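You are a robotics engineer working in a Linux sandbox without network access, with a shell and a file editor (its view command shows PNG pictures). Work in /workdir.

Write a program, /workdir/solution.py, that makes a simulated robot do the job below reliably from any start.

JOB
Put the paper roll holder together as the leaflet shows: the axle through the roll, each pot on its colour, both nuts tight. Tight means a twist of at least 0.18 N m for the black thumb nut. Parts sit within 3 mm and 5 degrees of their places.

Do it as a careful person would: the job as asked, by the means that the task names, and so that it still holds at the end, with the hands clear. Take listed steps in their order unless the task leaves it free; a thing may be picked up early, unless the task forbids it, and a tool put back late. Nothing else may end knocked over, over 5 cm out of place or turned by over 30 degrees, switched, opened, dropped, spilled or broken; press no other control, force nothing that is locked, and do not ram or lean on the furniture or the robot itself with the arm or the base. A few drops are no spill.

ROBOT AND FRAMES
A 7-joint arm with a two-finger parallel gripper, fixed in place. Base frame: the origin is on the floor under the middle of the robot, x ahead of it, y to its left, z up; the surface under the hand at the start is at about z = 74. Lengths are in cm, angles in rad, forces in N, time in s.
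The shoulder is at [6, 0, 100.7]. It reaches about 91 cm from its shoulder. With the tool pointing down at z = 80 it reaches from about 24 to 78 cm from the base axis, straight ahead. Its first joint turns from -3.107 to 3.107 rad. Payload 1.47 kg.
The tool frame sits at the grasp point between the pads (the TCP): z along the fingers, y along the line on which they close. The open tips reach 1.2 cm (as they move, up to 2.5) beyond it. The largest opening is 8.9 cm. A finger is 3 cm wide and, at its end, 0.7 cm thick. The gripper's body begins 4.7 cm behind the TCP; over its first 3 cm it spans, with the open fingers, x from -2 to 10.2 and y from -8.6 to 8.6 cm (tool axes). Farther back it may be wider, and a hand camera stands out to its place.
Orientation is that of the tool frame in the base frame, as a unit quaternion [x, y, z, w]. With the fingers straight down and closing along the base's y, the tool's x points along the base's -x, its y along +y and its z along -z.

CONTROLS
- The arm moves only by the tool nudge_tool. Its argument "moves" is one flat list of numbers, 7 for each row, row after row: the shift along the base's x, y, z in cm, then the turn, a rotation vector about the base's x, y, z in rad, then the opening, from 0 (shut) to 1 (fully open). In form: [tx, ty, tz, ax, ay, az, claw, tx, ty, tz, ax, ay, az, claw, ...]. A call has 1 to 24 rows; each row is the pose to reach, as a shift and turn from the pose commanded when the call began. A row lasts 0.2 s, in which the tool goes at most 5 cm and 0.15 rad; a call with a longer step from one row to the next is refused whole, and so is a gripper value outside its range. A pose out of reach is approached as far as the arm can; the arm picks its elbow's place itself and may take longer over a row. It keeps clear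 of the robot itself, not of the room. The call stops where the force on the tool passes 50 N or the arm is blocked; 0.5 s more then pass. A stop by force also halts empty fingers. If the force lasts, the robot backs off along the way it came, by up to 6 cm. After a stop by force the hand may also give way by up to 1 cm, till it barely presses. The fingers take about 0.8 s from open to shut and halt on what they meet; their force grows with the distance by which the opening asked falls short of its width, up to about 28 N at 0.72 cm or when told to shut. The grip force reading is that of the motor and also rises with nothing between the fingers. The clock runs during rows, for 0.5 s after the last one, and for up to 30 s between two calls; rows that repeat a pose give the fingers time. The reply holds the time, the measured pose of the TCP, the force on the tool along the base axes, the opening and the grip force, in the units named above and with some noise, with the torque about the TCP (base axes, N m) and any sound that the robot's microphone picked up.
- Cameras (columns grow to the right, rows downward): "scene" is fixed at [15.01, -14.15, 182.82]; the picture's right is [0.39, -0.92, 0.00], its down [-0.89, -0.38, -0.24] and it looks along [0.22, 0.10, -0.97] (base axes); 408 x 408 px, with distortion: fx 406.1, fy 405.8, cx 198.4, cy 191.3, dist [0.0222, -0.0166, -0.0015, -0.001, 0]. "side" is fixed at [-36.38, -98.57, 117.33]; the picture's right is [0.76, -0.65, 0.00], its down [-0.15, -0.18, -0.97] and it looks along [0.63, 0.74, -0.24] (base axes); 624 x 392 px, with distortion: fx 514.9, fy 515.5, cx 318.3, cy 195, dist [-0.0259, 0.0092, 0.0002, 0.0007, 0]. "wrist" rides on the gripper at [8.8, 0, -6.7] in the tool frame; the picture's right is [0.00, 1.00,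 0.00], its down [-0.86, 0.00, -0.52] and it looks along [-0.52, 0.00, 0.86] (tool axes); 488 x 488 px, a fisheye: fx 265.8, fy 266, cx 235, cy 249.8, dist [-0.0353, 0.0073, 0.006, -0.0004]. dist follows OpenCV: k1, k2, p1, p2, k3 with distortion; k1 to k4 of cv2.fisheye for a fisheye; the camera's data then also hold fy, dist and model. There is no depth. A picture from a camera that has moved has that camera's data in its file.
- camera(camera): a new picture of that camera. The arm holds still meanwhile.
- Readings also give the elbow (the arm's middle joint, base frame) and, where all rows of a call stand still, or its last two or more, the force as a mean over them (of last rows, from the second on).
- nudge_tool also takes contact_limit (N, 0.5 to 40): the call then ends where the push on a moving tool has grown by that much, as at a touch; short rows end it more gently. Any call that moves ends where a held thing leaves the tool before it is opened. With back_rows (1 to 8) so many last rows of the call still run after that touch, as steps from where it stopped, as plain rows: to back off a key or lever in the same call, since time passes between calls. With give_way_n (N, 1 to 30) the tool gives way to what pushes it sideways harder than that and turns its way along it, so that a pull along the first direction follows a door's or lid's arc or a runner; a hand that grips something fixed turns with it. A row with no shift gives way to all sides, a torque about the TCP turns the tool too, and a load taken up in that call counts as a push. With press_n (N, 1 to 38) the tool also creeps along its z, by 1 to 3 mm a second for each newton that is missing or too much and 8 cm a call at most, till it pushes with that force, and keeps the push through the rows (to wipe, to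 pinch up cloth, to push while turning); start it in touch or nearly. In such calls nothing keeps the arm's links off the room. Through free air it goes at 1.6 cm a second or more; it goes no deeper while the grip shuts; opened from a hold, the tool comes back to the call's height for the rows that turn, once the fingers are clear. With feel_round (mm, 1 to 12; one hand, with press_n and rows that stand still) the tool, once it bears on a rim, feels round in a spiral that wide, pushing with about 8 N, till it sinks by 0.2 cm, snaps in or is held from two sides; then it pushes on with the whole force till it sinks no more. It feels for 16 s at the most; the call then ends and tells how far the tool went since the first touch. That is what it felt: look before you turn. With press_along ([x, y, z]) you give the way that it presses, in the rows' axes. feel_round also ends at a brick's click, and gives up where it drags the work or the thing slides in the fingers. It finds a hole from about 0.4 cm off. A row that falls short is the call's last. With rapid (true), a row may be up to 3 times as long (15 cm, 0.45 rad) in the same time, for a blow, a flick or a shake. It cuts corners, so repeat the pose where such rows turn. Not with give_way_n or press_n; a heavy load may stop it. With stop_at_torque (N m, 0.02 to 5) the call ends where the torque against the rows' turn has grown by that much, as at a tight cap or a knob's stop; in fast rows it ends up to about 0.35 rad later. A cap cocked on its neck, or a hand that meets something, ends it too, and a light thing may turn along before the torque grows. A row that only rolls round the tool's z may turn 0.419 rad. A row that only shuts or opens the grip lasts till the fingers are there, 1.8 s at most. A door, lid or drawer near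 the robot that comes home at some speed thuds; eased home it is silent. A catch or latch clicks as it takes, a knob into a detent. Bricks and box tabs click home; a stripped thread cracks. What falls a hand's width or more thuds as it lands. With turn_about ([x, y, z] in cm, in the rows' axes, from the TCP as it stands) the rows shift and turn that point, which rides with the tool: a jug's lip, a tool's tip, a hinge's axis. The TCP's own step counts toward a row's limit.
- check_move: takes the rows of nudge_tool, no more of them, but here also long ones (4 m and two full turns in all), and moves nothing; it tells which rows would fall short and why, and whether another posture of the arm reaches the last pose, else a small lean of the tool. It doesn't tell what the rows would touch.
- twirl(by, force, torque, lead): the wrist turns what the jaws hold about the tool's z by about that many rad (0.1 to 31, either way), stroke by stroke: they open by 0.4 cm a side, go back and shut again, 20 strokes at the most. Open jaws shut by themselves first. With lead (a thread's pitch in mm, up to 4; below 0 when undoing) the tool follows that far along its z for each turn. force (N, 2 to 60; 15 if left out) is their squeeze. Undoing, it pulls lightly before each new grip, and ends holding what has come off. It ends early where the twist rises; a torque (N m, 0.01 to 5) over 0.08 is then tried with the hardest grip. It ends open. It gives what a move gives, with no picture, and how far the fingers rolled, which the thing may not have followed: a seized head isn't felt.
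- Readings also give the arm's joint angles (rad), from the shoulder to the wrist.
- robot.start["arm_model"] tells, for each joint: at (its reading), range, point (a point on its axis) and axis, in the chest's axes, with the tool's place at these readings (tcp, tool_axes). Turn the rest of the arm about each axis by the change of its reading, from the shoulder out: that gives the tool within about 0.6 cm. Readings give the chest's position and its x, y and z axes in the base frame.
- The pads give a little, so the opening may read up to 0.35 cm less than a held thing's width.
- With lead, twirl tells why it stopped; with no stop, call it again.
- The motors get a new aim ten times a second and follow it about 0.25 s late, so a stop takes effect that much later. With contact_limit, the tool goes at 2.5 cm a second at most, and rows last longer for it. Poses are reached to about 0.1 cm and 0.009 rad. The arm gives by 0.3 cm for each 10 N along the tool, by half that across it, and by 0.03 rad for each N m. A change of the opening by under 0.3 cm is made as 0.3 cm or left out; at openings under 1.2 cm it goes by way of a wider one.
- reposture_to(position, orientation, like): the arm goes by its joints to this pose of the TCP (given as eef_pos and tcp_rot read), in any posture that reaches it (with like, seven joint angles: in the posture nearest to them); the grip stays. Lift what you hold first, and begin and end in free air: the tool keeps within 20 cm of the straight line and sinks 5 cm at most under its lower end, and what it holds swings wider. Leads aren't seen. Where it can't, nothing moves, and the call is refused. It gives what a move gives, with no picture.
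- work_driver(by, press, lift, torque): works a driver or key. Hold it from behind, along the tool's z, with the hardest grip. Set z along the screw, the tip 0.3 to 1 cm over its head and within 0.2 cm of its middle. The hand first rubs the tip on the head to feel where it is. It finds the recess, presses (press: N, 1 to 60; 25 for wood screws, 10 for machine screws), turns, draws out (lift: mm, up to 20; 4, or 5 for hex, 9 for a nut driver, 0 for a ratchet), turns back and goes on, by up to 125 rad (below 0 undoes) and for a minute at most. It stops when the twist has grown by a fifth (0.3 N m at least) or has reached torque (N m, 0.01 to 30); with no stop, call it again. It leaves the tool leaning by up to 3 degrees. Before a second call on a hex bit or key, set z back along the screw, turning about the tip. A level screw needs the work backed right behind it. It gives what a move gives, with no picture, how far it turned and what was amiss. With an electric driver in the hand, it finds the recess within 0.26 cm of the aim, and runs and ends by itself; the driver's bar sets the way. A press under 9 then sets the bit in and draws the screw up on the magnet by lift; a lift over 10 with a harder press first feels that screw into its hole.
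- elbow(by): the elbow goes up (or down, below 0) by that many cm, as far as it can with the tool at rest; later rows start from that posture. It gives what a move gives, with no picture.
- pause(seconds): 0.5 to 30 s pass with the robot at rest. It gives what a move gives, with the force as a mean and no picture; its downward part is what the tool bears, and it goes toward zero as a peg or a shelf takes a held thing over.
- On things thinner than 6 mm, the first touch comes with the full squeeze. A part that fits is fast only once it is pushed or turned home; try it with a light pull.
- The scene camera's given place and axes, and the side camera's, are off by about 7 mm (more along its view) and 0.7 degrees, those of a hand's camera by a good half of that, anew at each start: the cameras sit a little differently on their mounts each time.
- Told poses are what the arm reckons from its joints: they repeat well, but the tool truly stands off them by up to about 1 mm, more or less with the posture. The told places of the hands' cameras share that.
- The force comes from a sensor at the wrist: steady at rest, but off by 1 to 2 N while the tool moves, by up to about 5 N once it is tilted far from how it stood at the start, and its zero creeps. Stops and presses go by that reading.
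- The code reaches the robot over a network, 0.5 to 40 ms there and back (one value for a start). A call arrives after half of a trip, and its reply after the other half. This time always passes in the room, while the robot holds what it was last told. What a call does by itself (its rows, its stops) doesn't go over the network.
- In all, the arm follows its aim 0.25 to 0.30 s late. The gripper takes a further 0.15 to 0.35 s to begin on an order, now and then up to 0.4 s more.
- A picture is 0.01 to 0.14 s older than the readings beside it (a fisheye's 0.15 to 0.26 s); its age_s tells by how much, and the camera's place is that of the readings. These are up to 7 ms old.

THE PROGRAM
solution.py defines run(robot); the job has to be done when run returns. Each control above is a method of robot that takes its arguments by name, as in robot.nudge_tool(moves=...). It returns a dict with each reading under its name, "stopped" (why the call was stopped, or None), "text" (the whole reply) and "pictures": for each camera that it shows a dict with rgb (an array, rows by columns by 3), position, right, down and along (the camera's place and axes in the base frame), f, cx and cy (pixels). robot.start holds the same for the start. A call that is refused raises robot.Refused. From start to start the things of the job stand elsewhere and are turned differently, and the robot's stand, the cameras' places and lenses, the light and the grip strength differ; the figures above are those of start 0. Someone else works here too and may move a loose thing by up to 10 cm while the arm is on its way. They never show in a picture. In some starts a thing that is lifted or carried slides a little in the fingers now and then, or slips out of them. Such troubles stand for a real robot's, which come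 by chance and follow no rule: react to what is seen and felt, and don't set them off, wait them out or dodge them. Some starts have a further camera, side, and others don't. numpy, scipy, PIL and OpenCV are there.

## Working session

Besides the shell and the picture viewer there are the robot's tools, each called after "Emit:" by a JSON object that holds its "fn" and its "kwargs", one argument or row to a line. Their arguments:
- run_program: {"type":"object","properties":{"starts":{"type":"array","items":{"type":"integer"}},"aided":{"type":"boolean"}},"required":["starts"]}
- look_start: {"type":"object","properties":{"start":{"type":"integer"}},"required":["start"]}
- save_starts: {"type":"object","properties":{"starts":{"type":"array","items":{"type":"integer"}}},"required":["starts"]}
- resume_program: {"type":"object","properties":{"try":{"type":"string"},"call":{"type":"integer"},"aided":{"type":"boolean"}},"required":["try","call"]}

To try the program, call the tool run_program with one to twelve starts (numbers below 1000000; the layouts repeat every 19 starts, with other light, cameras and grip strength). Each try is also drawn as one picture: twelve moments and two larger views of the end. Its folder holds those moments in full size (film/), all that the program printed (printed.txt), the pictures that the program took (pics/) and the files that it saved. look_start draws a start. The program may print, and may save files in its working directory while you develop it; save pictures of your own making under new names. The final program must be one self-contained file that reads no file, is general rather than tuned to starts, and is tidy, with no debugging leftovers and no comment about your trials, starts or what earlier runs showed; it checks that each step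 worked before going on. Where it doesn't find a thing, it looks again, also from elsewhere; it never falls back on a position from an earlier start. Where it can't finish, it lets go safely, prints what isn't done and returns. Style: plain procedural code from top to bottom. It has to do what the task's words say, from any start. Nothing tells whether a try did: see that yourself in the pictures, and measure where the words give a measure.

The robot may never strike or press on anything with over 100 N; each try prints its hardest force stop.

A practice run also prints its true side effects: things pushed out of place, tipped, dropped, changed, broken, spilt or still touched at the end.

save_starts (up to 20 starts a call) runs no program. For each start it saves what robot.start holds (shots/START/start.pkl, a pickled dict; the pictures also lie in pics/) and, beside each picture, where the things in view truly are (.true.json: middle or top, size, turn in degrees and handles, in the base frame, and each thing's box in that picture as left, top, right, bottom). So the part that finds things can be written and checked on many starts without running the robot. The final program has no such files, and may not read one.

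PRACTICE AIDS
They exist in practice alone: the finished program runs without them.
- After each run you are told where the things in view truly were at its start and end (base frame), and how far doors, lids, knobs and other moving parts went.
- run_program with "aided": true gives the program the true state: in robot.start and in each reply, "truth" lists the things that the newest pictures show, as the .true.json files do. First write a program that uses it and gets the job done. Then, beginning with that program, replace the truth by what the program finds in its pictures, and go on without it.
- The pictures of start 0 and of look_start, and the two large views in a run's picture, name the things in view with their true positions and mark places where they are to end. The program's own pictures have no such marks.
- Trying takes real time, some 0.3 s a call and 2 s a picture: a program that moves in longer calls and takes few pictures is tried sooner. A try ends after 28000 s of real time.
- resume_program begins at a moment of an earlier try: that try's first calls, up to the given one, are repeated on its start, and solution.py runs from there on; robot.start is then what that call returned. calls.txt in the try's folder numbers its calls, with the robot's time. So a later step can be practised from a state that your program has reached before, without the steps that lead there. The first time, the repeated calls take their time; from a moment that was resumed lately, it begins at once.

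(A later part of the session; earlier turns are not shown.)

```bash
cd /workdir; cat src/s5_look.py src/s6_handle.py src/hooks.py
```

```text
# ---------------------------------------------------------------- looking

def viewpoint(target, yaw, tilt, distance):
    """The tool pose at which the hand camera looks at a point from a distance."""
    return shift(*target) @ tool_down(yaw, tilt) @ shift(*-carry(state["eye"], distance * Z))


def look_down(angles, reach=50):
    """Pictures from high above the table, at these bearings."""
    views = []
    for angle in angles:
        spot = carry(shift(*SHOULDER[:2], state["table"]) @ turn(angle * Z), reach * X)
        if travel(viewpoint(spot, angle, 0.54, 47)):
            views.append(take_view())
    return views


def look_at(target, count=2, distance=20, but=(), earlier=()):
    """Close pictures of a point, from sides that differ from each other and from those of earlier pictures."""
    options = list(product(np.arange(12) * PI / 6, (0.0, 0.35, 0.7, -0.3), (0, 9)))
    poses = np.array([viewpoint(target, yaw, tilt, distance + more) for yaw, tilt, more in options])
    eyes = (poses @ state["eye"])[:, :3, 3]
    costs = np.array([0.6 * abs(tilt) + 0.15 * more for _, tilt, more in options])
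    costs += [0 if unhidden(eye, np.array([target]), places, but)[0] else 3 for eye in eyes]
    views = []
    for _ in range(count):
        total = costs + [0.25 * length(turn_of(pose @ inverse(state["aim"]))) for pose in poses]
        for view in [*earlier, *views]:
            total += 3 * ramp(length(unit(eyes - target) - unit(camera_of(view)[:3, 3] - target)), 0.8, 0)
        free = (pose for pose in poses[total.argsort()] if room_at(pose) > 2.5 and posture_for(pose) is not None)
        if any(travel(pose) for pose in islice(free, 4)):
            views.append(take_view())
    return views


def set_place(name, pose):
    """Enters where a thing is, a round one with its y axis level; what is mounted on the base goes with that."""
    axis = round_axis(name)
    if axis is not None:
        pose = pose @ turn(np.arctan2(-pose[2, 1], pose[2, :3] @ np.cross(axis, Y)) * axis)
    if name == "base":
        places.update({part: pose @ inverse(places[name]) @ places[part] for part in state["mounted"]})
    places[name] = pose


def recheck(name, views):
    """Measures a thing's place on its level again; tells whether it shows about where it was thought to be."""
    doubt = (0.3, 0.3, 0.003, 0.001, 0.001, 0.015)
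    pose, share, _ = max([best_fit(name, [places[name]], views, doubt, rough) for rough in (0, 1.0)],
                         key=lambda entry: entry[2])
    if share > GOOD - 0.08:
        set_place(name, pose)
    return share > GOOD - 0.08


def at_rest_height(name, pose, views):
    """A thing's pose with its height put right, if it is nearly that of one of its rests."""
    for rest, _ in rests(name):
        rise = level_at(pose[None, :3, 3])[0] + rest[2, 3] - pose[2, 3]
        if abs(rise) < 0.2 and abs(pose - settled(name, pose)).max() < 0.01:
            return fit(name, moved(pose, rise * Z), views, (1, 1, 0.003, 0.001, 0.001, 0.1), 0)
    return pose


def measure(name, guess):
    """Takes close pictures round a guess and enters the poses of the thing and its neighbours, if it is there."""
    spot = guess[:3, 3]
    views = look_at(spot, 2, max(20, 10 + 1.2 * MODELS[name]["radius"]), [name])
    if not views:
        return False
    for other in list(places):
        near = distance_to(other, places[other], spot[None])[0] < 8
        if near and other not in [name, "leaflet"] + state["mounted"]:
            recheck(other, views)
    best = refine(name, guess, views)
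    if best[1] < 0.7:
        best = max([best] + [refine(name, start, views) for start in sweep(name, views, spot, 3, 1)],
                   key=lambda entry: entry[2])
    if best[1] > GOOD:
        set_place(name, at_rest_height(name, best[0], views))
    return best[1] > GOOD


def locate(name):
    """Measures where a thing lies; if it is not where it was, looks for it nearby and then all over the table."""
    if name in places and measure(name, places[name]):
        return
    spots = [places[other][:3, 3] for other in [name] + SUPPORTS[::-1] if other in places]
    if name not in SUPPORTS:
        places.pop(name, None)
    for spot in spots:
        views = look_at(spot, 3, 32)
        if views and any(measure(name, guess) for guess in search(name, views, spot, 32)[:2]):
            return
    views = look_down(bearing(places["base"]) + np.linspace(-1.05, 1.05, 7), 58)
    if not (views and any(measure(name, guess) for guess in search(name, views, places["base"][:3, 3], 80)[:3])):
        raise Stuck("the %s is not to be seen" % name)


def find_base():
    """Finds the base from high above; gives the pictures of the table round it."""
    start = bearing(state["aim"])
    for aside in (0, -0.9, 0.9, -1.8, 1.8):
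        views = look_down([start + aside], 45)
        for guess in sweep("base", views, SHOULDER, 85, 1) if views else []:
            places["base"] = guess
            side = 1 if start + aside < bearing(guess) else -1
            views += look_down(bearing(guess) + side * np.linspace(-0.72, 0.72, 5))
            calibrate(views, 3)
            if agreement("base", places["base"], views)[0] > 0.6:
                return views
            places.clear()
            state.update(mount=np.eye(4), table=TABLE)
    raise Stuck("the base is not to be seen")


def touch_base():
    """The height of the base's top, felt with the shut finger tips."""
    spot = places["base"][:3, 3]
    pose = shift(*spot) @ shift(z=tip_reach(0)) @ tool_down(bearing(places["base"]) + PI / 2)
    set_opening(0)
    height = spot[2]
    if travel(moved(pose, 4 * Z)):
        if not move(moved(pose, 0.7 * Z), 0.6, contact_limit=4) and move(moved(pose, -0.7 * Z), 0.08, contact_limit=3):
            state["reading"] = state["robot"].pause(seconds=0.5)
            height = tool_pose()[2, 3] - tip_reach(0)
        move_by(6 * Z)
    set_opening(FULL_OPENING)
    return height


def enter(names, views, radius):
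    """Searches the pictures for things of one sort and enters those that show."""
    for name, pose in zip(names, search(names[0], views, places["base"][:3, 3], radius, len(names))):
        set_place(name, pose)


def survey():
    """Finds the base, sets the camera right by it, and enters roughly where all else is."""
    views = find_base()
    enter(["leaflet"], views, 45)
    if "leaflet" not in places:
        enter(["leaflet"], views + look_down(bearing(places["base"]) + np.array([-0.25, 0.25]), 64), 55)
    close = look_at(places["base"][:3, 3], 3, 28)
    calibrate(views + close, 1)
    places["base"][2, 3] = touch_base()
    calibrate(views + close, 0, 0.01)
    state["calibrated"] = True
    for name in ("bar", "roll"):
        enter([name], views, 70)
        if name not in places:
            locate(name)
    middle = shift(*between(places["bar"], places["roll"], 0.5)[:2, 3], state["table"])
    for name in ("roll board", "axle"):
        guess = middle @ turn(heading(places["bar"][:3, 0]) * Z) @ rests(name)[0][0]
        pose = refine(name, moved(guess, BOARD_THICK * Z * (name == "axle")), views, 0)[0]
        if pose is not None:
            set_place(name, pose)
    enter(["parts board"], views, 70)
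    if "parts board" in places:
        views = views[1:] + look_at(places["parts board"][:3, 3], 3, 32)
        recheck("parts board", views)
    for names in [[name] for name in POTS] + [CHEEKS, NUTS]:
        enter(names, views, 70)
    state["holes"] = [places[name] for name in CHEEKS if name in places]


# ---------------------------------------------------------------- taking hold and putting down
# A grip is a thing's pose in the tool frame. A goal is a thing's pose together with the
# step that leads from there back to where its straight way in begins.

PLAY = 0.5          # the gap between an open finger and the thing
STAND_OFF = 6.0     # how far back the hand begins and ends its way to a grip
MOST_LEAN = 1.1


@lru_cache(maxsize=None)
def grips(name):
    """The ways to hold a thing, the plainest first: grip, width between the pads, cost."""
    every, few = sorted(range(-11, 13), key=abs), (0, 1, -1, 2, -2)
    corners = [(x, 1.95) for x in (0.6, -0.6, 1.1, -1.1)]
    # Cost, width, quarter turns about the thing's z, pitches in 15 degree steps, and the point
    # of the thing that is gripped with its x and z between the pads.
    rows = {
        "pot": [(0, 2 * POT_RADIUS, (0,), every, 0.8 * Z, [(0, 0.3), (0, 1.1)])],
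        "cheek": [(0, CHEEK_THICK, (1, 3), every, 1.0 * Z, [(0, 0), (0, 1.4)]),
                  (0.8, CHEEK_WIDTH, (0, 2), every, 2.0 * Z, [(0, 0.5), (0, 1.85)] + corners)],
        "roll": [(0, 2 * ROLL_RADIUS, (0,), few, 1.5 * X, [(0, 0.6), (0, 1.4)])],
        "axle": [(0, 2 * AXLE_RADIUS, (0,), (2,), -2.6 * X, [(0, 1.6)]),
                 (2, 2 * AXLE_RADIUS, (0,), (0, 1), -2.6 * X, [(0, 1.2), (0, 2.0), (0.8, 2.1)])],
        "bar": [(0, BAR_WIDTH, (0,), few, 2 * X, [(0, 1.5), (0, 2.15)])],
        "nut": [(0, 2 * NUT_RADIUS, (0,), every[:13], 0 * Z, [(0, 2.1), (0, 1.6)] + corners)],
    }[kind_of(name)]
    result = []
    for cost, width, quarters, pitches, point, spots in rows:
        for quarter, pitch, (rank, (x, z)) in product(quarters, pitches, enumerate(spots)):
            grip = shift(x, 0, z) @ inverse(shift(*point) @ tool_down(quarter * PI / 2, pitch * PI / 12))
            if distance_to(name, grip, hand_cloud(width + 2 * PLAY)).min() > 0.35:
                result.append((grip, width, cost + 0.04 * abs(pitch) + 0.25 * rank))
    return result


def holds(name, goals, grip, facing=None):
    """The tool poses that give a grip on a thing at any of the goals, and a rough cost of each."""
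    poses = np.array([pose for pose, _ in goals])
    tools = (poses[:, None] @ symmetries(name) @ inverse(grip)).reshape(-1, 4, 4)
    lean, roll = np.arccos(np.clip(-tools[:, 2, 2], -1, 1)), abs(tools[:, 2, 1])
    costs = lean + 2 * roll - 0.1 * (tools[:, :2, 0] * unit(tools[:, :2, 3] - SHOULDER[:2])).sum(axis=1) + 0.1
    if facing is not None:
        costs += 1.5 * length(tools[:, :3, 0] - facing)
    return tools, np.where((lean < MOST_LEAN) & (roll < 0.55), costs, np.inf)


def strain(name, tool, width, lead):
    """What it costs that the hand has little room at a tool pose and on its ways; infinite if it has none."""
    ends = [tool, tool @ shift(z=-STAND_OFF), moved(tool, lead)]
    hand = hand_cloud(width + 2 * PLAY)
    if not all(within_reach(pose) for pose in ends):
        return np.inf
    if clearance(carry(tool, np.vstack([hand, hand_parts(round(width, 1))[0]])), [name]) < 0.15:
        return np.inf
    way = [tool @ shift(z=-0.8), tool @ shift(z=-3), moved(tool, lead / 2)] + ends[1:]
    room = clearance(np.vstack([carry(pose, hand) for pose in way]), [name])
    if room < 0.2 or any(posture_for(pose) is None for pose in ends):
        return np.inf
    return 2.5 * max(0.0, 0.7 - room)


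def best_hold(name, goals, grip, width, limit=np.inf, facing=None):
    """The cheapest tool pose below a limit for a grip at any of the goals: cost, pose and the goal's index."""
    tools, costs = holds(name, goals, grip, facing)
    best = (limit, None, None)
    for index in costs.argsort():
        if costs[index] >= best[0]:
            break
        which = index // len(symmetries(name))
        cost = costs[index] + strain(name, tools[index], width, goals[which][1])
        if cost < best[0] - 1e-6:
            best = (cost, tools[index], which)
    return best


def plan(name, pose, goals, choices):
    """The best grip that suits both a thing's pose and one of the goals: grip, width, tool pose, goal's index."""
    start = [(pose, 5 * Z)]
    least = [[holds(name, ends, grip)[1].min() for ends in (start, goals)] for grip, _, _ in choices]
    best, bound = None, np.inf
    for (grip, width, cost), (take, put) in sorted(zip(choices, least), key=lambda pair: pair[0][2] + sum(pair[1])):
        if cost + take + put >= bound:
            break
        take, tool, _ = best_hold(name, start, grip, width, bound - cost - put)
        if tool is not None:
            put, end, which = best_hold(name, goals, grip, width, bound - cost - take)
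            if end is not None:
                best, bound = (grip, width, tool, which), cost + take + put
    return best


def goals_on(anchor, goals):
    """Goals that are given in another thing's frame, in the robot's frame."""
    return [(places[anchor] @ pose, places[anchor][:3, :3] @ lead) for pose, lead in goals]


def load():
    """The name of the thing between the fingers."""
    return next(iter(held))


def holding():
    return bool(held) and state["reading"]["opening"] > 0.6 * state["width"]


def regauge(view):
    """Measures how the load sits in the fingers, and enters that if it has slid."""
    name, tool = load(), view["tool"]
    pose = tool @ held[name]
    best = best_fit(name, [pose], [view], (0.1, 0.02, 0.1, 0.003, 0.02, 0.003), 0, tool)
    if best[1] < 0.75:
        starts = [tool @ moved(inverse(tool) @ moved(pose, -fall * Z), 0, spin * Y)
                  for fall in (0, 0.4, 0.9, 1.5, 2.2, 3.0) for spin in (0, -0.12, 0.12, -0.3, 0.3)]
        slid = best_fit(name, starts, [view], (1, 0.02, 1, 0.003, 0.3, 0.003), 0.3, tool)
        best = slid if slid[1] > best[1] + 0.12 else best
    if best[1] > GOOD:
        corners = MODELS[name]["corners"]
        if length(carry(best[0], corners) - carry(pose, corners)).max() > 0.3:
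            change = inverse(tool) @ best[0] @ inverse(held[name])
            held.update({part: change @ grip for part, grip in held.items()})


def pick(name, grip, width, tool):
    """Takes a thing, after a last look at it, and lifts it clear."""
    set_opening(width + 2 * PLAY)
    if not travel(tool @ shift(z=-STAND_OFF)):
        raise Stuck("there is no way to the %s" % name)
    before = places[name]
    pose, share, _ = best_fit(name, [before], [take_view()], (0.1, 0.1, 0.003, 0.001, 0.001, 0.003), 0)
    if share < 0.3 or gap(pose, before) > 0.35:
        raise Stuck("the %s has moved" % name)
    tool = pose @ inverse(before) @ tool
    if move(tool @ shift(z=-4)) or move(tool, 0.5, contact_limit=6):
        raise Stuck("the hand met something on its way to the %s" % name)
    if not -0.7 < set_opening(0) - width < 0.35:
        set_opening(width + 2 * PLAY)
        raise Stuck("the fingers missed the %s" % name)
    state["width"], held[name] = width, grip
    del places[name]
    if name == "roll":
        held["axle"] = inverse(tool) @ pose @ inverse(before) @ places.pop("axle")
    if move_by(2 * Z, 0.7) or move_by(2 * Z) or not holding():
        raise Stuck("the %s did not come up" % name)
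    regauge(take_view())


def bring(anchor, goals, facing=None):
    """Carries the load to where its way in begins and looks there; gives the tool's pose at the goal."""
    for visit in range(4):
        ends = goals_on(anchor, goals)
        _, tool, which = best_hold(load(), ends, held[load()], state["width"], facing=facing)
        if tool is None:
            break
        hover = moved(tool, ends[which][1])
        near = gap(hover, state["aim"]) < 1.2 and length(turn_of(hover @ inverse(state["aim"]))) < 0.06
        arrived = not move(hover, 1.0) if near else travel(hover)
        if not (arrived and holding()):
            break
        if near and visit:
            return tool
        view = take_view()
        regauge(view)
        if not recheck(anchor, [view]) and anchor in ("base", "roll"):
            locate(anchor)
        goals, facing = [goals[which]], tool[:3, 0]
    raise Stuck("the %s did not get to its place" % load())


def lower(tool, depth):
    """Lowers the load until it bears; gives how much too high it then is."""
    if not move(moved(tool, (depth + 0.5) * Z), 0.5, contact_limit=5):
        move(moved(tool, -0.3 * Z), 0.2, contact_limit=5)
    if not holding():
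        raise Stuck("the %s slipped out" % load())
    return tool_pose()[2, 3] - tool[2, 3]


def release():
    """Lets the load go where it is and draws the hand back."""
    for name in list(held):
        set_place(name, state["aim"] @ held.pop(name))
    set_opening(state["width"] + 2 * PLAY)
    move(state["aim"] @ shift(z=-STAND_OFF), 1.5)


def free_spots(name):
    """Two flat places with room for a thing, as an anchor and a pose on it; near the robot if possible."""
    spots = [("base", shift(x, -3)) for x in (0, -4, 4)]
    spots += [("parts board", shift(x, y)) for x in (-9, -3, 3, 9) for y in (-7, 0, 7) if "parts board" in places]
    rated = []
    for anchor, spot in spots:
        pose = places[anchor] @ spot @ shift(z=1.5)
        rooms = [distance_to(other, places[other], pose[None, :3, 3])[0]
                 for other in places if other not in SUPPORTS + [name]]
        room = min(rooms + [gap(pose, hole) - 1 for hole in state["holes"]], default=20) - MODELS[name]["radius"]
        if room > 1 or kind_of(name) in ("roll", "axle", "bar"):
            rated.append((min(room, 7) - 0.15 * abs(length((pose[:3, 3] - SHOULDER)[:2]) - 45), anchor, spot))
    return [entry[1:] for entry in sorted(rated, key=lambda entry: -entry[0])[:2]]


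def stops(name, spot):
    """Goals at which a thing can be left on a flat spot; a nut that is let go a little tipped falls flat."""
    if name in NUTS:
        ways = [turn(tip * X) for tip in (0, PI / 12, PI / 6)]
    else:
        ways = [rest @ flip for rest, _ in rests(name) for flip in [np.eye(4)] + flips(name)]
        ways = [way for way in ways if way[2, 2] > -0.5]
    result = []
    for way, yaw in product(ways, np.arange(12) * PI / 6):
        pose = turn(yaw * Z) @ way
        height = 0.05 - carry(pose, MODELS[name]["corners"])[:, 2].min() + 0.3 * (name in NUTS)
        result.append((spot @ moved(pose, height * Z), 3 * Z))
    return result


def put_down(anchor, goals):
    lower(bring(anchor, goals), 0.3)
    release()


def rearrange(name, goals, choices):
    """Lays a thing down elsewhere in such a way that it can be taken to one of its goals from there."""
    for anchor, spot in free_spots(name):
        ends = stops(name, spot)
        for _ in range(14):
            way = plan(name, places[name], goals_on(anchor, ends), grips(name))
            if way is None:
                break
            end = ends.pop(way[3])
            if name in NUTS or plan(name, places[anchor] @ end[0], goals, choices):
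                pick(name, *way[:3])
                return put_down(anchor, stops(name, spot) if name in NUTS else [end])
    raise Stuck("there is no room to take hold of the %s" % name)


def free_hand():
    """After a mishap: puts the load down, or notes where it fell, and draws the hand back."""
    if holding():
        for anchor, spot in free_spots(load()):
            with suppress(Stuck):
                return put_down(anchor, stops(load(), spot))
    if holding():
        move_by(-30 * Z, 0.5, contact_limit=4)
        return release()
    for name in list(held):
        pose = state["aim"] @ held.pop(name)
        pose[2, 3] = level_at(pose[None, :3, 3])[0] + rests(name)[-1][0][2, 3]
        set_place(name, pose)
        set_opening(state["width"] + 2 * PLAY)
    if room_at(state["aim"]) < 2:
        move(state["aim"] @ shift(z=-STAND_OFF), 1.5)


np.set_printoptions(precision=2,suppress=True,linewidth=200)
import pickle,time as _time
LOG=open('log.txt','w'); _n=[0,0]
def log(*a):
    LOG.write('[%d t%.0f c%.0f] '%(_n[1],state['reading']['time'],_time.process_time())+' '.join(str(x) for x in a)+'\n'); LOG.flush()
def desc(p): return '%s yaw%.1f tilt%.1f'%(p[:3,3],np.degrees(heading(p[:3,0])),np.degrees(np.arccos(np.clip(p[2,2],-1,1))))
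_command=command
def command(control,aim,**a):
    s=_command(control,aim,**a); _n[1]+=1; r=state['reading']
    LOG.write('   . %d %s %s t%.0f %s F%s M%s w%.2f %s\n'%(_n[1],control,{k:v for k,v in a.items() if k not in('moves','position','like','orientation')},r['time'],np.array(r['eef_pos']),np.array(r['contact_force']),np.array(r['moment']),r['opening'],(r['stopped'] or '')+(' || '+r['text'][:600].replace('\n',' | ') if control=='twirl' or 'feel_round' in a else ''))); LOG.flush(); return s
def take_view():
    state["reading"] = state["robot"].pause(seconds=0.5)
    r=state["robot"].camera(camera="wrist"); _n[1]+=2
    d=dict(state['reading']); d.update(r); d.update(places=dict(places),held=dict(held),mount=state['mount'],table=state['table'],tag=state.get('tag'),calibrated=state['calibrated'])
    pickle.dump(d,open('v%03d.pkl'%_n[0],'wb')); LOG.write('   . %d view v%03d\n'%(_n[1],_n[0])); _n[0]+=1
    state['truth']=r.get('truth')
    return make_view(r["pictures"]["wrist"], tool_pose(), state["reading"]["opening"])
```

View /workdir/start0/pics/000_scene.png

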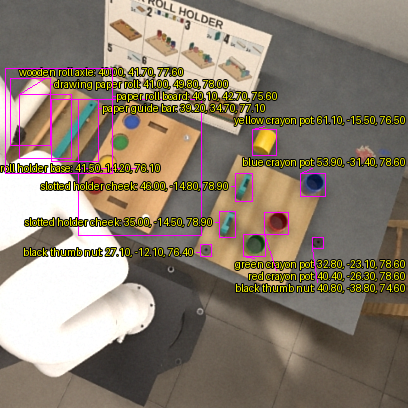

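```bash
cd /workdir; cat src/mlib.py src/mech.py src/m2.py src/m3.py src/m4.py src/m5.py src/c1.py; cat dev.py t4.py t5.py; ls v runs
```

```text
np.set_printoptions(precision=2,suppress=True,linewidth=200)
import pickle
def tr(n,k=0): return [t for t in state['truth'] if n in t['name']][k]
def tp(t,dz=0): return shift(*t['centre'])@shift(z=dz)@turn(np.radians(t['yaw'])*Z)
def say(tag):
    r=state['reading']; print(tag,'t%.0f'%r['time'],np.array(r['eef_pos']),'F',np.array(r['contact_force']),'M',np.array(r['moment']),'w',r['opening'],r['gripper_force'],r['stopped'],flush=True)
LOG=open('log.txt','w')
_command=command
def command(control,aim,**a):
    s=_command(control,aim,**a); LOG.write('%s %s\n   %s\n'%(control,{k:v for k,v in a.items() if k!='moves'},state['reading']['text'].replace('\n',' | '))); LOG.flush(); return s
def snap(n):
    command('pause',state['aim'],seconds=0.5)
    r=state['robot'].camera(camera='wrist'); d=dict(r); d.update({k:v for k,v in state['reading'].items() if k not in d}); pickle.dump(d,open(n+'.pkl','wb'))
    return r
def mgo(p):
    ok=travel(p)
    if not ok: say('TRAVEL FAILED'); print(p)
def setup(robot):
    begin(robot); state['truth']=robot.start['truth']
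    places['base']=tp(tr('holder base')); places['base'][2,3]=76.3
    for c in RECESS_X: places[c+' pot']=tp(tr(c))
    for k in (0,1): places[CHEEKS[k]]=tp(tr('cheek',k)); places[NUTS[k]]=tp(tr('nut',k))
    places['roll']=tp(tr('paper roll')); places['axle']=tp(tr('axle')); places['bar']=tp(tr('guide bar'))
    places['leaflet']=shift(places['base'][0,3]+25,places['base'][1,3],74)
    places['parts board']=between(places[CHEEKS[0]],places[CHEEKS[1]],.5)@shift(7.5,0,0)@turn(PI/2*Z); places['parts board'][2,3]=75.8
    places['roll board']=places['axle']@shift(0,1,-1.8)
def take(name,g,w):
    set_opening(w); mgo(moved(g,7*Z)); snap(name+'_pre'); move(g,1.5,contact_limit=10); say('down'); set_opening(0); say('shut')
    held[name]=inverse(state['aim'])@places.pop(name)
def drop(name,w):
    places[name]=state['aim']@held.pop(name); set_opening(w); say('open'); move_by(7*Z); snap(name+'_done')
def insert(name,goal,depth,feel=3):
    g=goal@inverse(held[name]); mgo(moved(g,(depth+3)*Z)); move(moved(g,(depth+.6)*Z)); snap(name+'_hover'); say('hover %s'%g[:3,3])
    s=move(moved(g,-0.3*Z),0.3,contact_limit=5); say('touch')
    if tool_pose()[2,3]>g[2,3]+0.3:
        follow([state['aim']]*3,press_n=12,feel_round=feel); say('feel'); print(state['reading']['text'][:400])
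    snap(name+'_in')
def T(x,y,z,yaw): return shift(x,y,z)@turn(np.radians(yaw)*Z)
def regrip(name,key):
    r=snap(name+'_held'); exp=state['aim']@held[name]
    t=min([t for t in r['truth'] if key in t['name']],key=lambda t:length(np.array(t['centre'])-exp[:3,3]))
    d=np.array(t['centre'])-exp[:3,3]; print('  slid',d,t['yaw'],t['tilt'])
    if length(d)>0.25: held[name]=inverse(state['aim'])@moved(exp,d)
def setup9(robot):
    begin(robot); state['opening']=robot.start['opening']
    B=places['base']=T(41.35,13.5,76.3,-90)
    for c in RECESS_X: places[c+' pot']=B@shift(RECESS_X[c],RECESS_Y,1.8)
    places.update({'first cheek':T(35.5,-10.7,78.9,-91),'second cheek':T(46.5,-10.9,78.9,-91),'roll':T(41.3,53.3,78,-5),'axle':T(40.5,45.1,77.6,-5),'bar':T(39.9,38.1,77.1,-5),
      'first nut':T(32.3,-17.4,76.45,0),'second nut':T(34.1,-6,76.45,0),'leaflet':T(69.7,12,74,3),'roll board':T(40.6,46.1,75.8,-5),'parts board':T(40.3,-18.3,75.8,-1)})
    return B

np.set_printoptions(precision=2,suppress=True,linewidth=200)
import pickle
def tr(n,k=0): return [t for t in state['truth'] if n in t['name']][k]
def tp(t,dz=0): return shift(*t['centre'])@shift(z=dz)@turn(np.radians(t['yaw'])*Z)
def say(tag):
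    r=state['reading']; print(tag,'t%.0f'%r['time'],np.array(r['eef_pos']),'F',np.array(r['contact_force']),'M',np.array(r['moment']),'w',r['opening'],r['gripper_force'],r['stopped'],flush=True)
LOG=open('log.txt','w')
_command=command
def command(control,aim,**a):
    s=_command(control,aim,**a); LOG.write('%s %s\n   %s\n'%(control,{k:v for k,v in a.items() if k!='moves'},state['reading']['text'].replace('\n',' | '))); LOG.flush(); return s
def snap(n):
    command('pause',state['aim'],seconds=0.5)
    r=state['robot'].camera(camera='wrist'); d=dict(r); d.update({k:v for k,v in state['reading'].items() if k not in d}); pickle.dump(d,open(n+'.pkl','wb'))
    return r
def mgo(p):
    ok=travel(p)
    if not ok: say('TRAVEL FAILED'); print(p)
def setup(robot):
    begin(robot); state['truth']=robot.start['truth']
    places['base']=tp(tr('holder base')); places['base'][2,3]=76.3
    for c in RECESS_X: places[c+' pot']=tp(tr(c))
    for k in (0,1): places[CHEEKS[k]]=tp(tr('cheek',k)); places[NUTS[k]]=tp(tr('nut',k))
    places['roll']=tp(tr('paper roll')); places['axle']=tp(tr('axle')); places['bar']=tp(tr('guide bar'))
    places['leaflet']=shift(places['base'][0,3]+25,places['base'][1,3],74)
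    places['parts board']=between(places[CHEEKS[0]],places[CHEEKS[1]],.5)@shift(7.5,0,0)@turn(PI/2*Z); places['parts board'][2,3]=75.8
    places['roll board']=places['axle']@shift(0,1,-1.8)
def take(name,g,w):
    set_opening(w); mgo(moved(g,7*Z)); snap(name+'_pre'); move(g,1.5,contact_limit=10); say('down'); set_opening(0); say('shut')
    held[name]=inverse(state['aim'])@places.pop(name)
def drop(name,w):
    places[name]=state['aim']@held.pop(name); set_opening(w); say('open'); move_by(7*Z); snap(name+'_done')
def insert(name,goal,depth,feel=3):
    g=goal@inverse(held[name]); mgo(moved(g,(depth+3)*Z)); move(moved(g,(depth+.6)*Z)); snap(name+'_hover'); say('hover %s'%g[:3,3])
    s=move(moved(g,-0.3*Z),0.3,contact_limit=5); say('touch')
    if tool_pose()[2,3]>g[2,3]+0.3:
        follow([state['aim']]*3,press_n=12,feel_round=feel); say('feel'); print(state['reading']['text'][:400])
    snap(name+'_in')
def run(robot):
    setup(robot); B=places['base']; by=heading(B[:3,0])
    for c,err in zip(RECESS_X,(0,0.1,0.2,0)):
        n=c+' pot'; p=places[n]
        yaw=min((by,by+PI),key=lambda a:abs(wrap(a-1.0)))
        g=shift(*p[:3,3])@shift(z=2.2)@tool_down(max([bearing(p)+a for a in (0,.5,-.5,1,-1,1.5,-1.5)],key=lambda a:min(1,clearance(carry(shift(*p[:3,3])@shift(z=2.2)@tool_down(a),hand_cloud(7)),[n]))))
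        print(n); take(n,g,7); move_by(3*Z)
        goal=shift(*carry(B,(RECESS_X[c]+err,RECESS_Y,POT_HEIGHT/2-RECESS_DEPTH)))@tool_down(yaw)@shift(z=-2.2)@held[n]
        insert(n,goal,0.9); drop(n,6.2)
    for k,n in enumerate(CHEEKS):
        p=places[n]; print(n)
        g=p@shift(z=4.3)@tool_down(PI/2); 
        if abs(wrap(heading(g[:3,0])-bearing(g)))>PI/2: g=g@turn(PI*Z)
        take(n,g,4); move_by(3*Z,0.6); say('lift')
        side=(1,-1)[k]
        goal=B@shift(side*SLOT_X,0,4.3-1.2)@turn((PI if side>0 else 0)*Z)
        insert(n,goal,1.2); drop(n,4)
    mgo(shift(*B[:3,3])@shift(0,0,18)@tool_down(0.3)); snap('end')
def run(robot):
    state.update(robot=robot, reading=robot.start, arm=None, chest=None, opening=4.0, table=74.0); state['aim']=tool_pose()
    print(list(robot.start))
    say('start'); snap('a0'); set_opening(0); say('shut'); snap('a1')
    for i in range(8):
        move_by(0.5*Z,0.3); command('pause',state['aim'],seconds=0.5); say('up'); print('    ',state['reading'].get('mean force'))
        if i%2: snap('b%d'%i)
    pickle.dump(state['robot'].camera(camera='side'),open('side.pkl','wb'))
def T(x,y,z,yaw): return shift(x,y,z)@turn(np.radians(yaw)*Z)
def regrip(name,key):
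    r=snap(name+'_held'); exp=state['aim']@held[name]
    t=min([t for t in r['truth'] if key in t['name']],key=lambda t:length(np.array(t['centre'])-exp[:3,3]))
    d=np.array(t['centre'])-exp[:3,3]; print('  slid',d,t['yaw'],t['tilt'])
    if length(d)>0.25: held[name]=inverse(state['aim'])@moved(exp,d)
def setup9(robot):
    begin(robot); state['opening']=robot.start['opening']
    B=places['base']=T(41.35,13.5,76.3,-90)
    for c in RECESS_X: places[c+' pot']=B@shift(RECESS_X[c],RECESS_Y,1.8)
    places.update({'first cheek':T(35.5,-10.7,78.9,-91),'second cheek':T(46.5,-10.9,78.9,-91),'roll':T(41.3,53.3,78,-5),'axle':T(40.5,45.1,77.6,-5),'bar':T(39.9,38.1,77.1,-5),
      'first nut':T(32.3,-17.4,76.45,0),'second nut':T(34.1,-6,76.45,0),'leaflet':T(69.7,12,74,3),'roll board':T(40.6,46.1,75.8,-5),'parts board':T(40.3,-18.3,75.8,-1)})
    return B
def run(robot):
    B=setup9(robot)
    for n,side,yaw,err in (('first cheek',1,-PI/2,0),('second cheek',-1,PI/2,0.15)):
        p=places[n]; print(n)
        g=p@shift(z=2.3)@tool_down(yaw)
        take(n,g,4); move_by(5*Z,0.6); say('lift'); regrip(n,'cheek')
        goal=B@shift(side*SLOT_X+err,0,4.3-1.2)@turn((PI if side>0 else 0)*Z)
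        insert(n,goal,1.2); move_by(-0.5*Z,0.2,contact_limit=12); say('push'); drop(n,4)
    print('axle'); A=places['axle']; R=places['roll']
    take('axle',A@shift(-2.4,0,1.1)@tool_down(0),3.6); move_by(4*Z,1); regrip('axle','axle')
    at=lambda x,z=0: R@shift(x,0,z)@inverse(held['axle'])
    mgo(at(-24.5,0)); snap('axle_hover'); say('hover')
    move(at(-20.5),0.4,contact_limit=3); say('tip in'); snap('axle_tip')
    move(at(-10.3),0.8,contact_limit=4); say('in')
    places['axle']=state['aim']@held.pop('axle'); set_opening(3.6); move_by(5*Z); set_opening(0); snap('axle_half')
    push=lambda x,z=1.4: R@shift(x-1.5,0,z)@tool_down(0)
    move(push(-23.5,6)); move(push(-23.5),1,contact_limit=5); move(push(-11.9),0.6,contact_limit=5); say('pushed'); move(push(-13)); move_by(8*Z); r=snap('axle_in')
    print([(t['name'],t['centre'],t['yaw']) for t in r['truth'] if 'axle' in t['name'] or 'paper roll' in t['name']])
def tt(r,key): return [(t['centre'],t['yaw'],t['tilt']) for t in r['truth'] if key in t['name']]
def run(robot):
    setup(robot); B=places['base']; places['leaflet']=shift(*B[:2,3],74)@shift(28,0,0)
    print('bar'); A=places['bar']
    take('bar',A@shift(3.0,0,1.3)@tool_down(0),4); move_by(4*Z,1); regrip('bar','guide bar')
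    goal=B@shift(0,STUD_Y,0.58)@turn(PI*Z*(B[1,0]>0))
    insert('bar',goal,1.95); drop('bar',4)
    for n,side in (('first nut',1),('second nut',-1)):
        print(n); p=places[n]
        g=max([shift(*p[:3,3])@shift(z=2.15)@tool_down(bearing(p)+a) for a in (0,.5,-.5,1,-1,1.5,-1.5,2,-2)],key=lambda g:min(1.5,clearance(carry(g,hand_cloud(4.2)),[n,'parts board'])))
        take(n,g,4.2); move_by(4*Z,1); regrip(n,'nut')
        g=shift(*carry(B,(side*STUD_X,STUD_Y,2.0+0.65+2.15)))@tool_down(0.0)
        mgo(moved(g,3*Z)); move(moved(g,0.6*Z)); print(tt(snap(n+'_hover'),'nut'))
        move(moved(g,-1*Z),0.2,contact_limit=3); say('touch'); print(tt(snap(n+'_touch'),'nut'))
        held.clear()
        for i in range(4):
            command('twirl',None,by=6.3 if i==0 else 25,lead=1.0,torque=0.25); say('twirl'); print('   ',state['reading']['text'].split('chest axes')[1][55:400].replace('\n','|'), state['reading']['joint angles'][6]); print(tt(snap(n+'_tw%d'%i),'nut'))
            if 'twist' in (state['reading']['stopped'] or '') or 'nothing' in (state['reading']['stopped'] or ''): break
        state['opening']=4.2; move_by(6*Z); snap(n+'_done')
def tt(key): return [(t['centre'],t['yaw']) for t in state['robot'].camera(camera='wrist')['truth'] if key in t['name']][0]
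def roll(a,rate,**kw):
    n=int(abs(a)/rate+.999); s=state['aim']; return follow([s@turn(a*(i+1)/n*Z) for i in range(n)],**kw)

def run(robot):
    begin(robot); state['opening']=4.2
    print([t for t in robot.camera(camera='wrist')['truth'] if 'nut' in t['name']][0])
    roll(-5.0,0.4); set_opening(0); roll(2.0,0.4)
    for q in (0.1,0.15,0.2,0.25,0.3,0.3,0.4,0.5,0.7,1.0):
        j=state['reading']['joint angles'][6]
        command('twirl',None,by=1.5,lead=1.0,torque=q); r=state['reading']; state['opening']=4.2
        print(q,j,r['joint angles'][6],r['text'].split('chest axes')[1][58:200].replace('\n','|'),tt('nut'))


def run(robot):
    begin(robot); T={}
    def note(t):
        for x in t or []: T[(x['name'],round(x['centre'][0]),round(x['centre'][1]))]=x
    note(robot.start['truth'])
    state['tag']='first'
    views=look_down([bearing(state['aim'])]); note(state['truth'])
    places['base']=sweep('base',views,SHOULDER,85,1)[0]; log('base',desc(places['base']))
    b=bearing(places['base']); state['tag']='survey'
    angles=[b+k*0.45 for k in (-2,-1,0,1,2)]
    for a in sorted(angles,reverse=bool(bearing(state['aim'])>b)):
        views+=look_down([a]); note(state['truth'])
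    calibrate(views,3); log('base',desc(places['base']),agreement('base',places['base'],views))
    def tp(t): return shift(*t['centre'])@turn(np.radians(t['yaw'])*Z)
    for t in T.values():
        if 'leaflet' in t['name']: places['leaflet']=shift(*t['centre'][:2],74)@turn(np.radians(t['yaw']+90)*Z)
    state['tag']='base'
    views+=look_at(places['base'][:3,3],3,28)
    calibrate(views,1); log('base',desc(places['base']),agreement('base',places['base'],views))
    state['tag']='touch'
    set_opening(0); spot=places['base']@shift(0,-3,0)
    pose=shift(*spot[:3,3])@shift(z=tip_reach(0))@tool_down(bearing(spot)+PI/2)
    if travel(moved(pose,3*Z)):
        move(moved(pose,0.7*Z),1); move(moved(pose,-0.7*Z),0.08,contact_limit=3); state['reading']=robot.pause(seconds=0.5)
        top=tool_pose()[2,3]-tip_reach(state['reading']['opening']); log('touch',top,state['reading']['contact_force'])
        move_by(8*Z); set_opening(FULL_OPENING)
        places['base'][2,3]=top; calibrate(views,0,0.01); log('base',desc(places['base']),agreement('base',places['base'],views))
    state['calibrated']=True
    pickle.dump(list(T.values()),open('truth.pkl','wb'))
    for t in sorted(T.values(),key=lambda t:heading(np.array(t['centre'])-SHOULDER)):
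        if any(k in t['name'] for k in ('pot','cheek','nut','axle','guide','drawing')):
            state['tag']=(t['name'],t['centre']); v=look_at(np.array(t['centre'])); log(t['name'],len(v))
import sys,pickle,glob,json,time,os
from mont import mont
for f in sorted(glob.glob('/workdir/src/s[1-9]_*.py')): exec(compile(open(f).read(),f,'exec'))
np.set_printoptions(precision=2,suppress=True,linewidth=200)
def fake(s):
    class R: start=pickle.load(open(f'/workdir/shots/{s%19}/start.pkl','rb'))
    places.clear(); held.clear(); begin(R); return R.start['truth'] if 'truth' in R.start else None
def truth(s):
    d={}
    for f in sorted(glob.glob(f'/workdir/shots/{s%19}/pics/*.true.json')):
        for t in json.load(open(f))['things']: d[(t['name'],tuple(t['centre']))]=t
    return list(d.values())
def lv(f):
    r=pickle.load(open(f,'rb')); state['reading']=r; v=make_view(r['pictures']['wrist'],tool_pose(),r['opening']); v['rgb']=r['pictures']['wrist']['rgb']; v['file']=f; return v
def draw(v,names=None,s=1,crop=None,poses=None):
    im=cv2.resize(v['rgb'][...,::-1],None,fx=s,fy=s,interpolation=cv2.INTER_CUBIC); K=poses or known_in(v); U=[]
    for n in names or K:
        e,uv,nn=edges_in(v,n,K[n],False); U.append(uv)
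        for u in (uv+.5)*s-.5: cv2.circle(im,(int(round(u[0])),int(round(u[1]))),0 if s<2 else 1,(255,0,255),-1)
    if crop:
        U=np.vstack(U) if sum(map(len,U)) else np.array([[244,244]]); c=(U.min(0)+U.max(0))/2*s; im=cv2.getRectSubPix(im,(crop,crop),(round(c[0]),round(c[1])))
    return im
def desc(p): return '%s yaw%.1f tilt%.1f'%(p[:3,3],np.degrees(heading(p[:3,0])),np.degrees(np.arccos(np.clip(p[2,2],-1,1))))
from dev import *
KEY={'base':'holder base','leaflet':'leaflet','bar':'guide bar','roll':'drawing','axle':'axle','board':'board','cheek':'cheek','nut':'nut'}
def near_truth(T,n,p):
    T=[t for t in T if (n.split()[0]+' crayon' if 'pot' in n else KEY[kind_of(n)]) in t['name']]
    return min(T,key=lambda t:length(np.array(t['centre'])[:2]-p[:2,3])) if T else None
def err(T,n,p):
    t=near_truth(T,n,p)
    if t is None: return 99,'no truth '+desc(p)
    d=p[:3,3]-t['centre']
    if n in SUPPORTS+['leaflet']: d[2]=0
    return length(d),'e%.2f t%.0f/%d y%.0f/%d'%(length(d),np.degrees(np.arccos(np.clip(p[2,2],-1,1))),t['tilt'],np.degrees(heading(p[:3,0])),t['yaw'])
def load(run):
    s=int(run.split('start')[1]); fake(s); F=sorted(glob.glob(f'runs/{run}/v*.pkl')); D=[pickle.load(open(f,'rb')) for f in F]
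    T=pickle.load(open(f'runs/{run}/truth.pkl','rb')); state['mount']=D[-1]['mount']; state['table']=D[-1]['table']; places["base"]=D[-1]["places"]["base"]; state['calibrated']=True
    V=[lv(f) for f in F]
    for v,d in zip(V,D): v['tag']=d['tag']
    calibrate([v for v in V if isinstance(v['tag'],str)],0,0.01)
    return V,T
def find_all(V,T,out):
    for N in [['leaflet'],['bar'],['roll'],['roll board'],['parts board'],['axle']]+[[p] for p in POTS]+[CHEEKS,NUTS]:
        n=N[0]; t0=time.time(); c,r,h=places['base'][:3,3],70,[]
        if n=='leaflet': r=45
        if n in('roll board','axle'):
            mid=between(places['bar'],places['roll'],.5)[:3,3]
            R=[refine(n,shift(*mid[:2],state['table']+(1.8 if n!='axle' else 3.6))@turn(heading(places['bar'][:3,0])*Z),V,0)]
        else: R=[(p,agreement(n,p,clearest(V,n,p))[0]) for p in search(n,V,c,r,len(N))]
        for k,n in enumerate(N):
            if len(R)>k: places[n]=R[k][0]
            e,tx=err(T,n,R[k][0]) if len(R)>k else (99,'none')
            if n=='roll board' and e>50: e=0
            if n=='second nut': out.append('   '+' '.join('%s %.2f/%.1f'%(q[0][:3,3].round(0),q[1],err(T,n,q[0])[0]) for q in R[:6]))
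            if e>0.5 and n[-3:]!='pot' or e>1.5 or n=='leaflet': out.append('%-12s %s %s %.1fs'%(n,tx,' '.join('%.2f'%e[1] for e in R),time.time()-t0))
if __name__=='__main__':
  for s in sys.argv[1:]:
    V,T=load('013_start'+s); out=[]; t0=time.time()
    find_all([v for v in V if isinstance(v['tag'],str)],T,out); print('==',s,'%.0fs'%(time.time()-t0)); print('\n'.join(out),flush=True)
    mont([draw(v) for v in V[1:6]+V[6:7]],f'v/s{s}.png',3); pickle.dump(dict(places),open(f'v/places{s}.pkl','wb'))
from t4 import *
NAME={'guide':'bar','drawing':'roll','axle':'axle','cheek':'first cheek','nut':'first nut'}
def name_of(t):
    return t.split()[0]+' pot' if 'pot' in t else [v for k,v in NAME.items() if k in t][0]
def true_places(T):
    P={}; k={'cheek':0,'nut':0}
    for t in T:
        n=t['name']; p=shift(*t['centre'])@turn(np.radians(t['yaw'])*Z)
        if 'pot' in n: P[name_of(n)]=p
        elif 'cheek' in n: P[CHEEKS[k['cheek']]]=p@turn(PI/2*Z)*1; P[CHEEKS[k['cheek']]]=p; k['cheek']+=1
        elif 'thumb' in n: P[NUTS[k['nut']]]=p; k['nut']+=1
        elif any(q in n for q in('guide','drawing','axle')): P[name_of(n)]=p
    return P
if __name__=='__main__':
  kinds=sys.argv[1].split(','); ims=[]; rng=np.random.default_rng(0)
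  for s in sys.argv[2:]:
    V,T=load('013_start'+s); P=true_places(T); places.update(P); pl=pickle.load(open(f'v/places{s}.pkl','rb'))
    for b in SUPPORTS[1:]: places[b]=pl[b]
    for n,p in P.items():
        if kind_of(n) not in kinds: continue
        vs=[v for v in V if not isinstance(v['tag'],str) and length(np.array(v['tag'][1])-p[:3,3])<.2]
        t0=time.time(); g=moved(p,rng.normal(0,.4,3)); r=refine(n,g,vs,0.85); e,tx=err(T,n,r[0])
        print(s,'%-12s'%n,tx,'%.2f'%r[1],r[0][:3,3]-p[:3,3],'%.1fs'%(time.time()-t0)); 
        if e>0.2 or r[1]<0.65: ims+=[draw(v,[n],2,240,{n:r[0]}) for v in vs]
  if ims: mont(ims[:24],'v/a.png',6)
runs:
002_start0
003_start0
003_start4
004_start0
005_start0
005_start1
005_start11
005_start12
005_start16
005_start8
006_start9
007_start9
008_start9
009_start9
010_start13
010_start15
011_start13
012_start13
013_start21
013_start22
013_start23
013_start24
013_start25
013_start26
013_start27
013_start30
013_start31
013_start33
013_start36
013_start37

v:
a.png
b.png
c.png
places21.pkl
places22.pkl
places24.pkl
places25.pkl
places27.pkl
places30.pkl
places31.pkl
places33.pkl
places36.pkl
places37.pkl
s0.png
s11.png
s12.png
s21.png
s22.png
s24.png
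s25.png
s27.png
s30.png
s31.png
s33.png
s36.png
s37.png
s8.png
```

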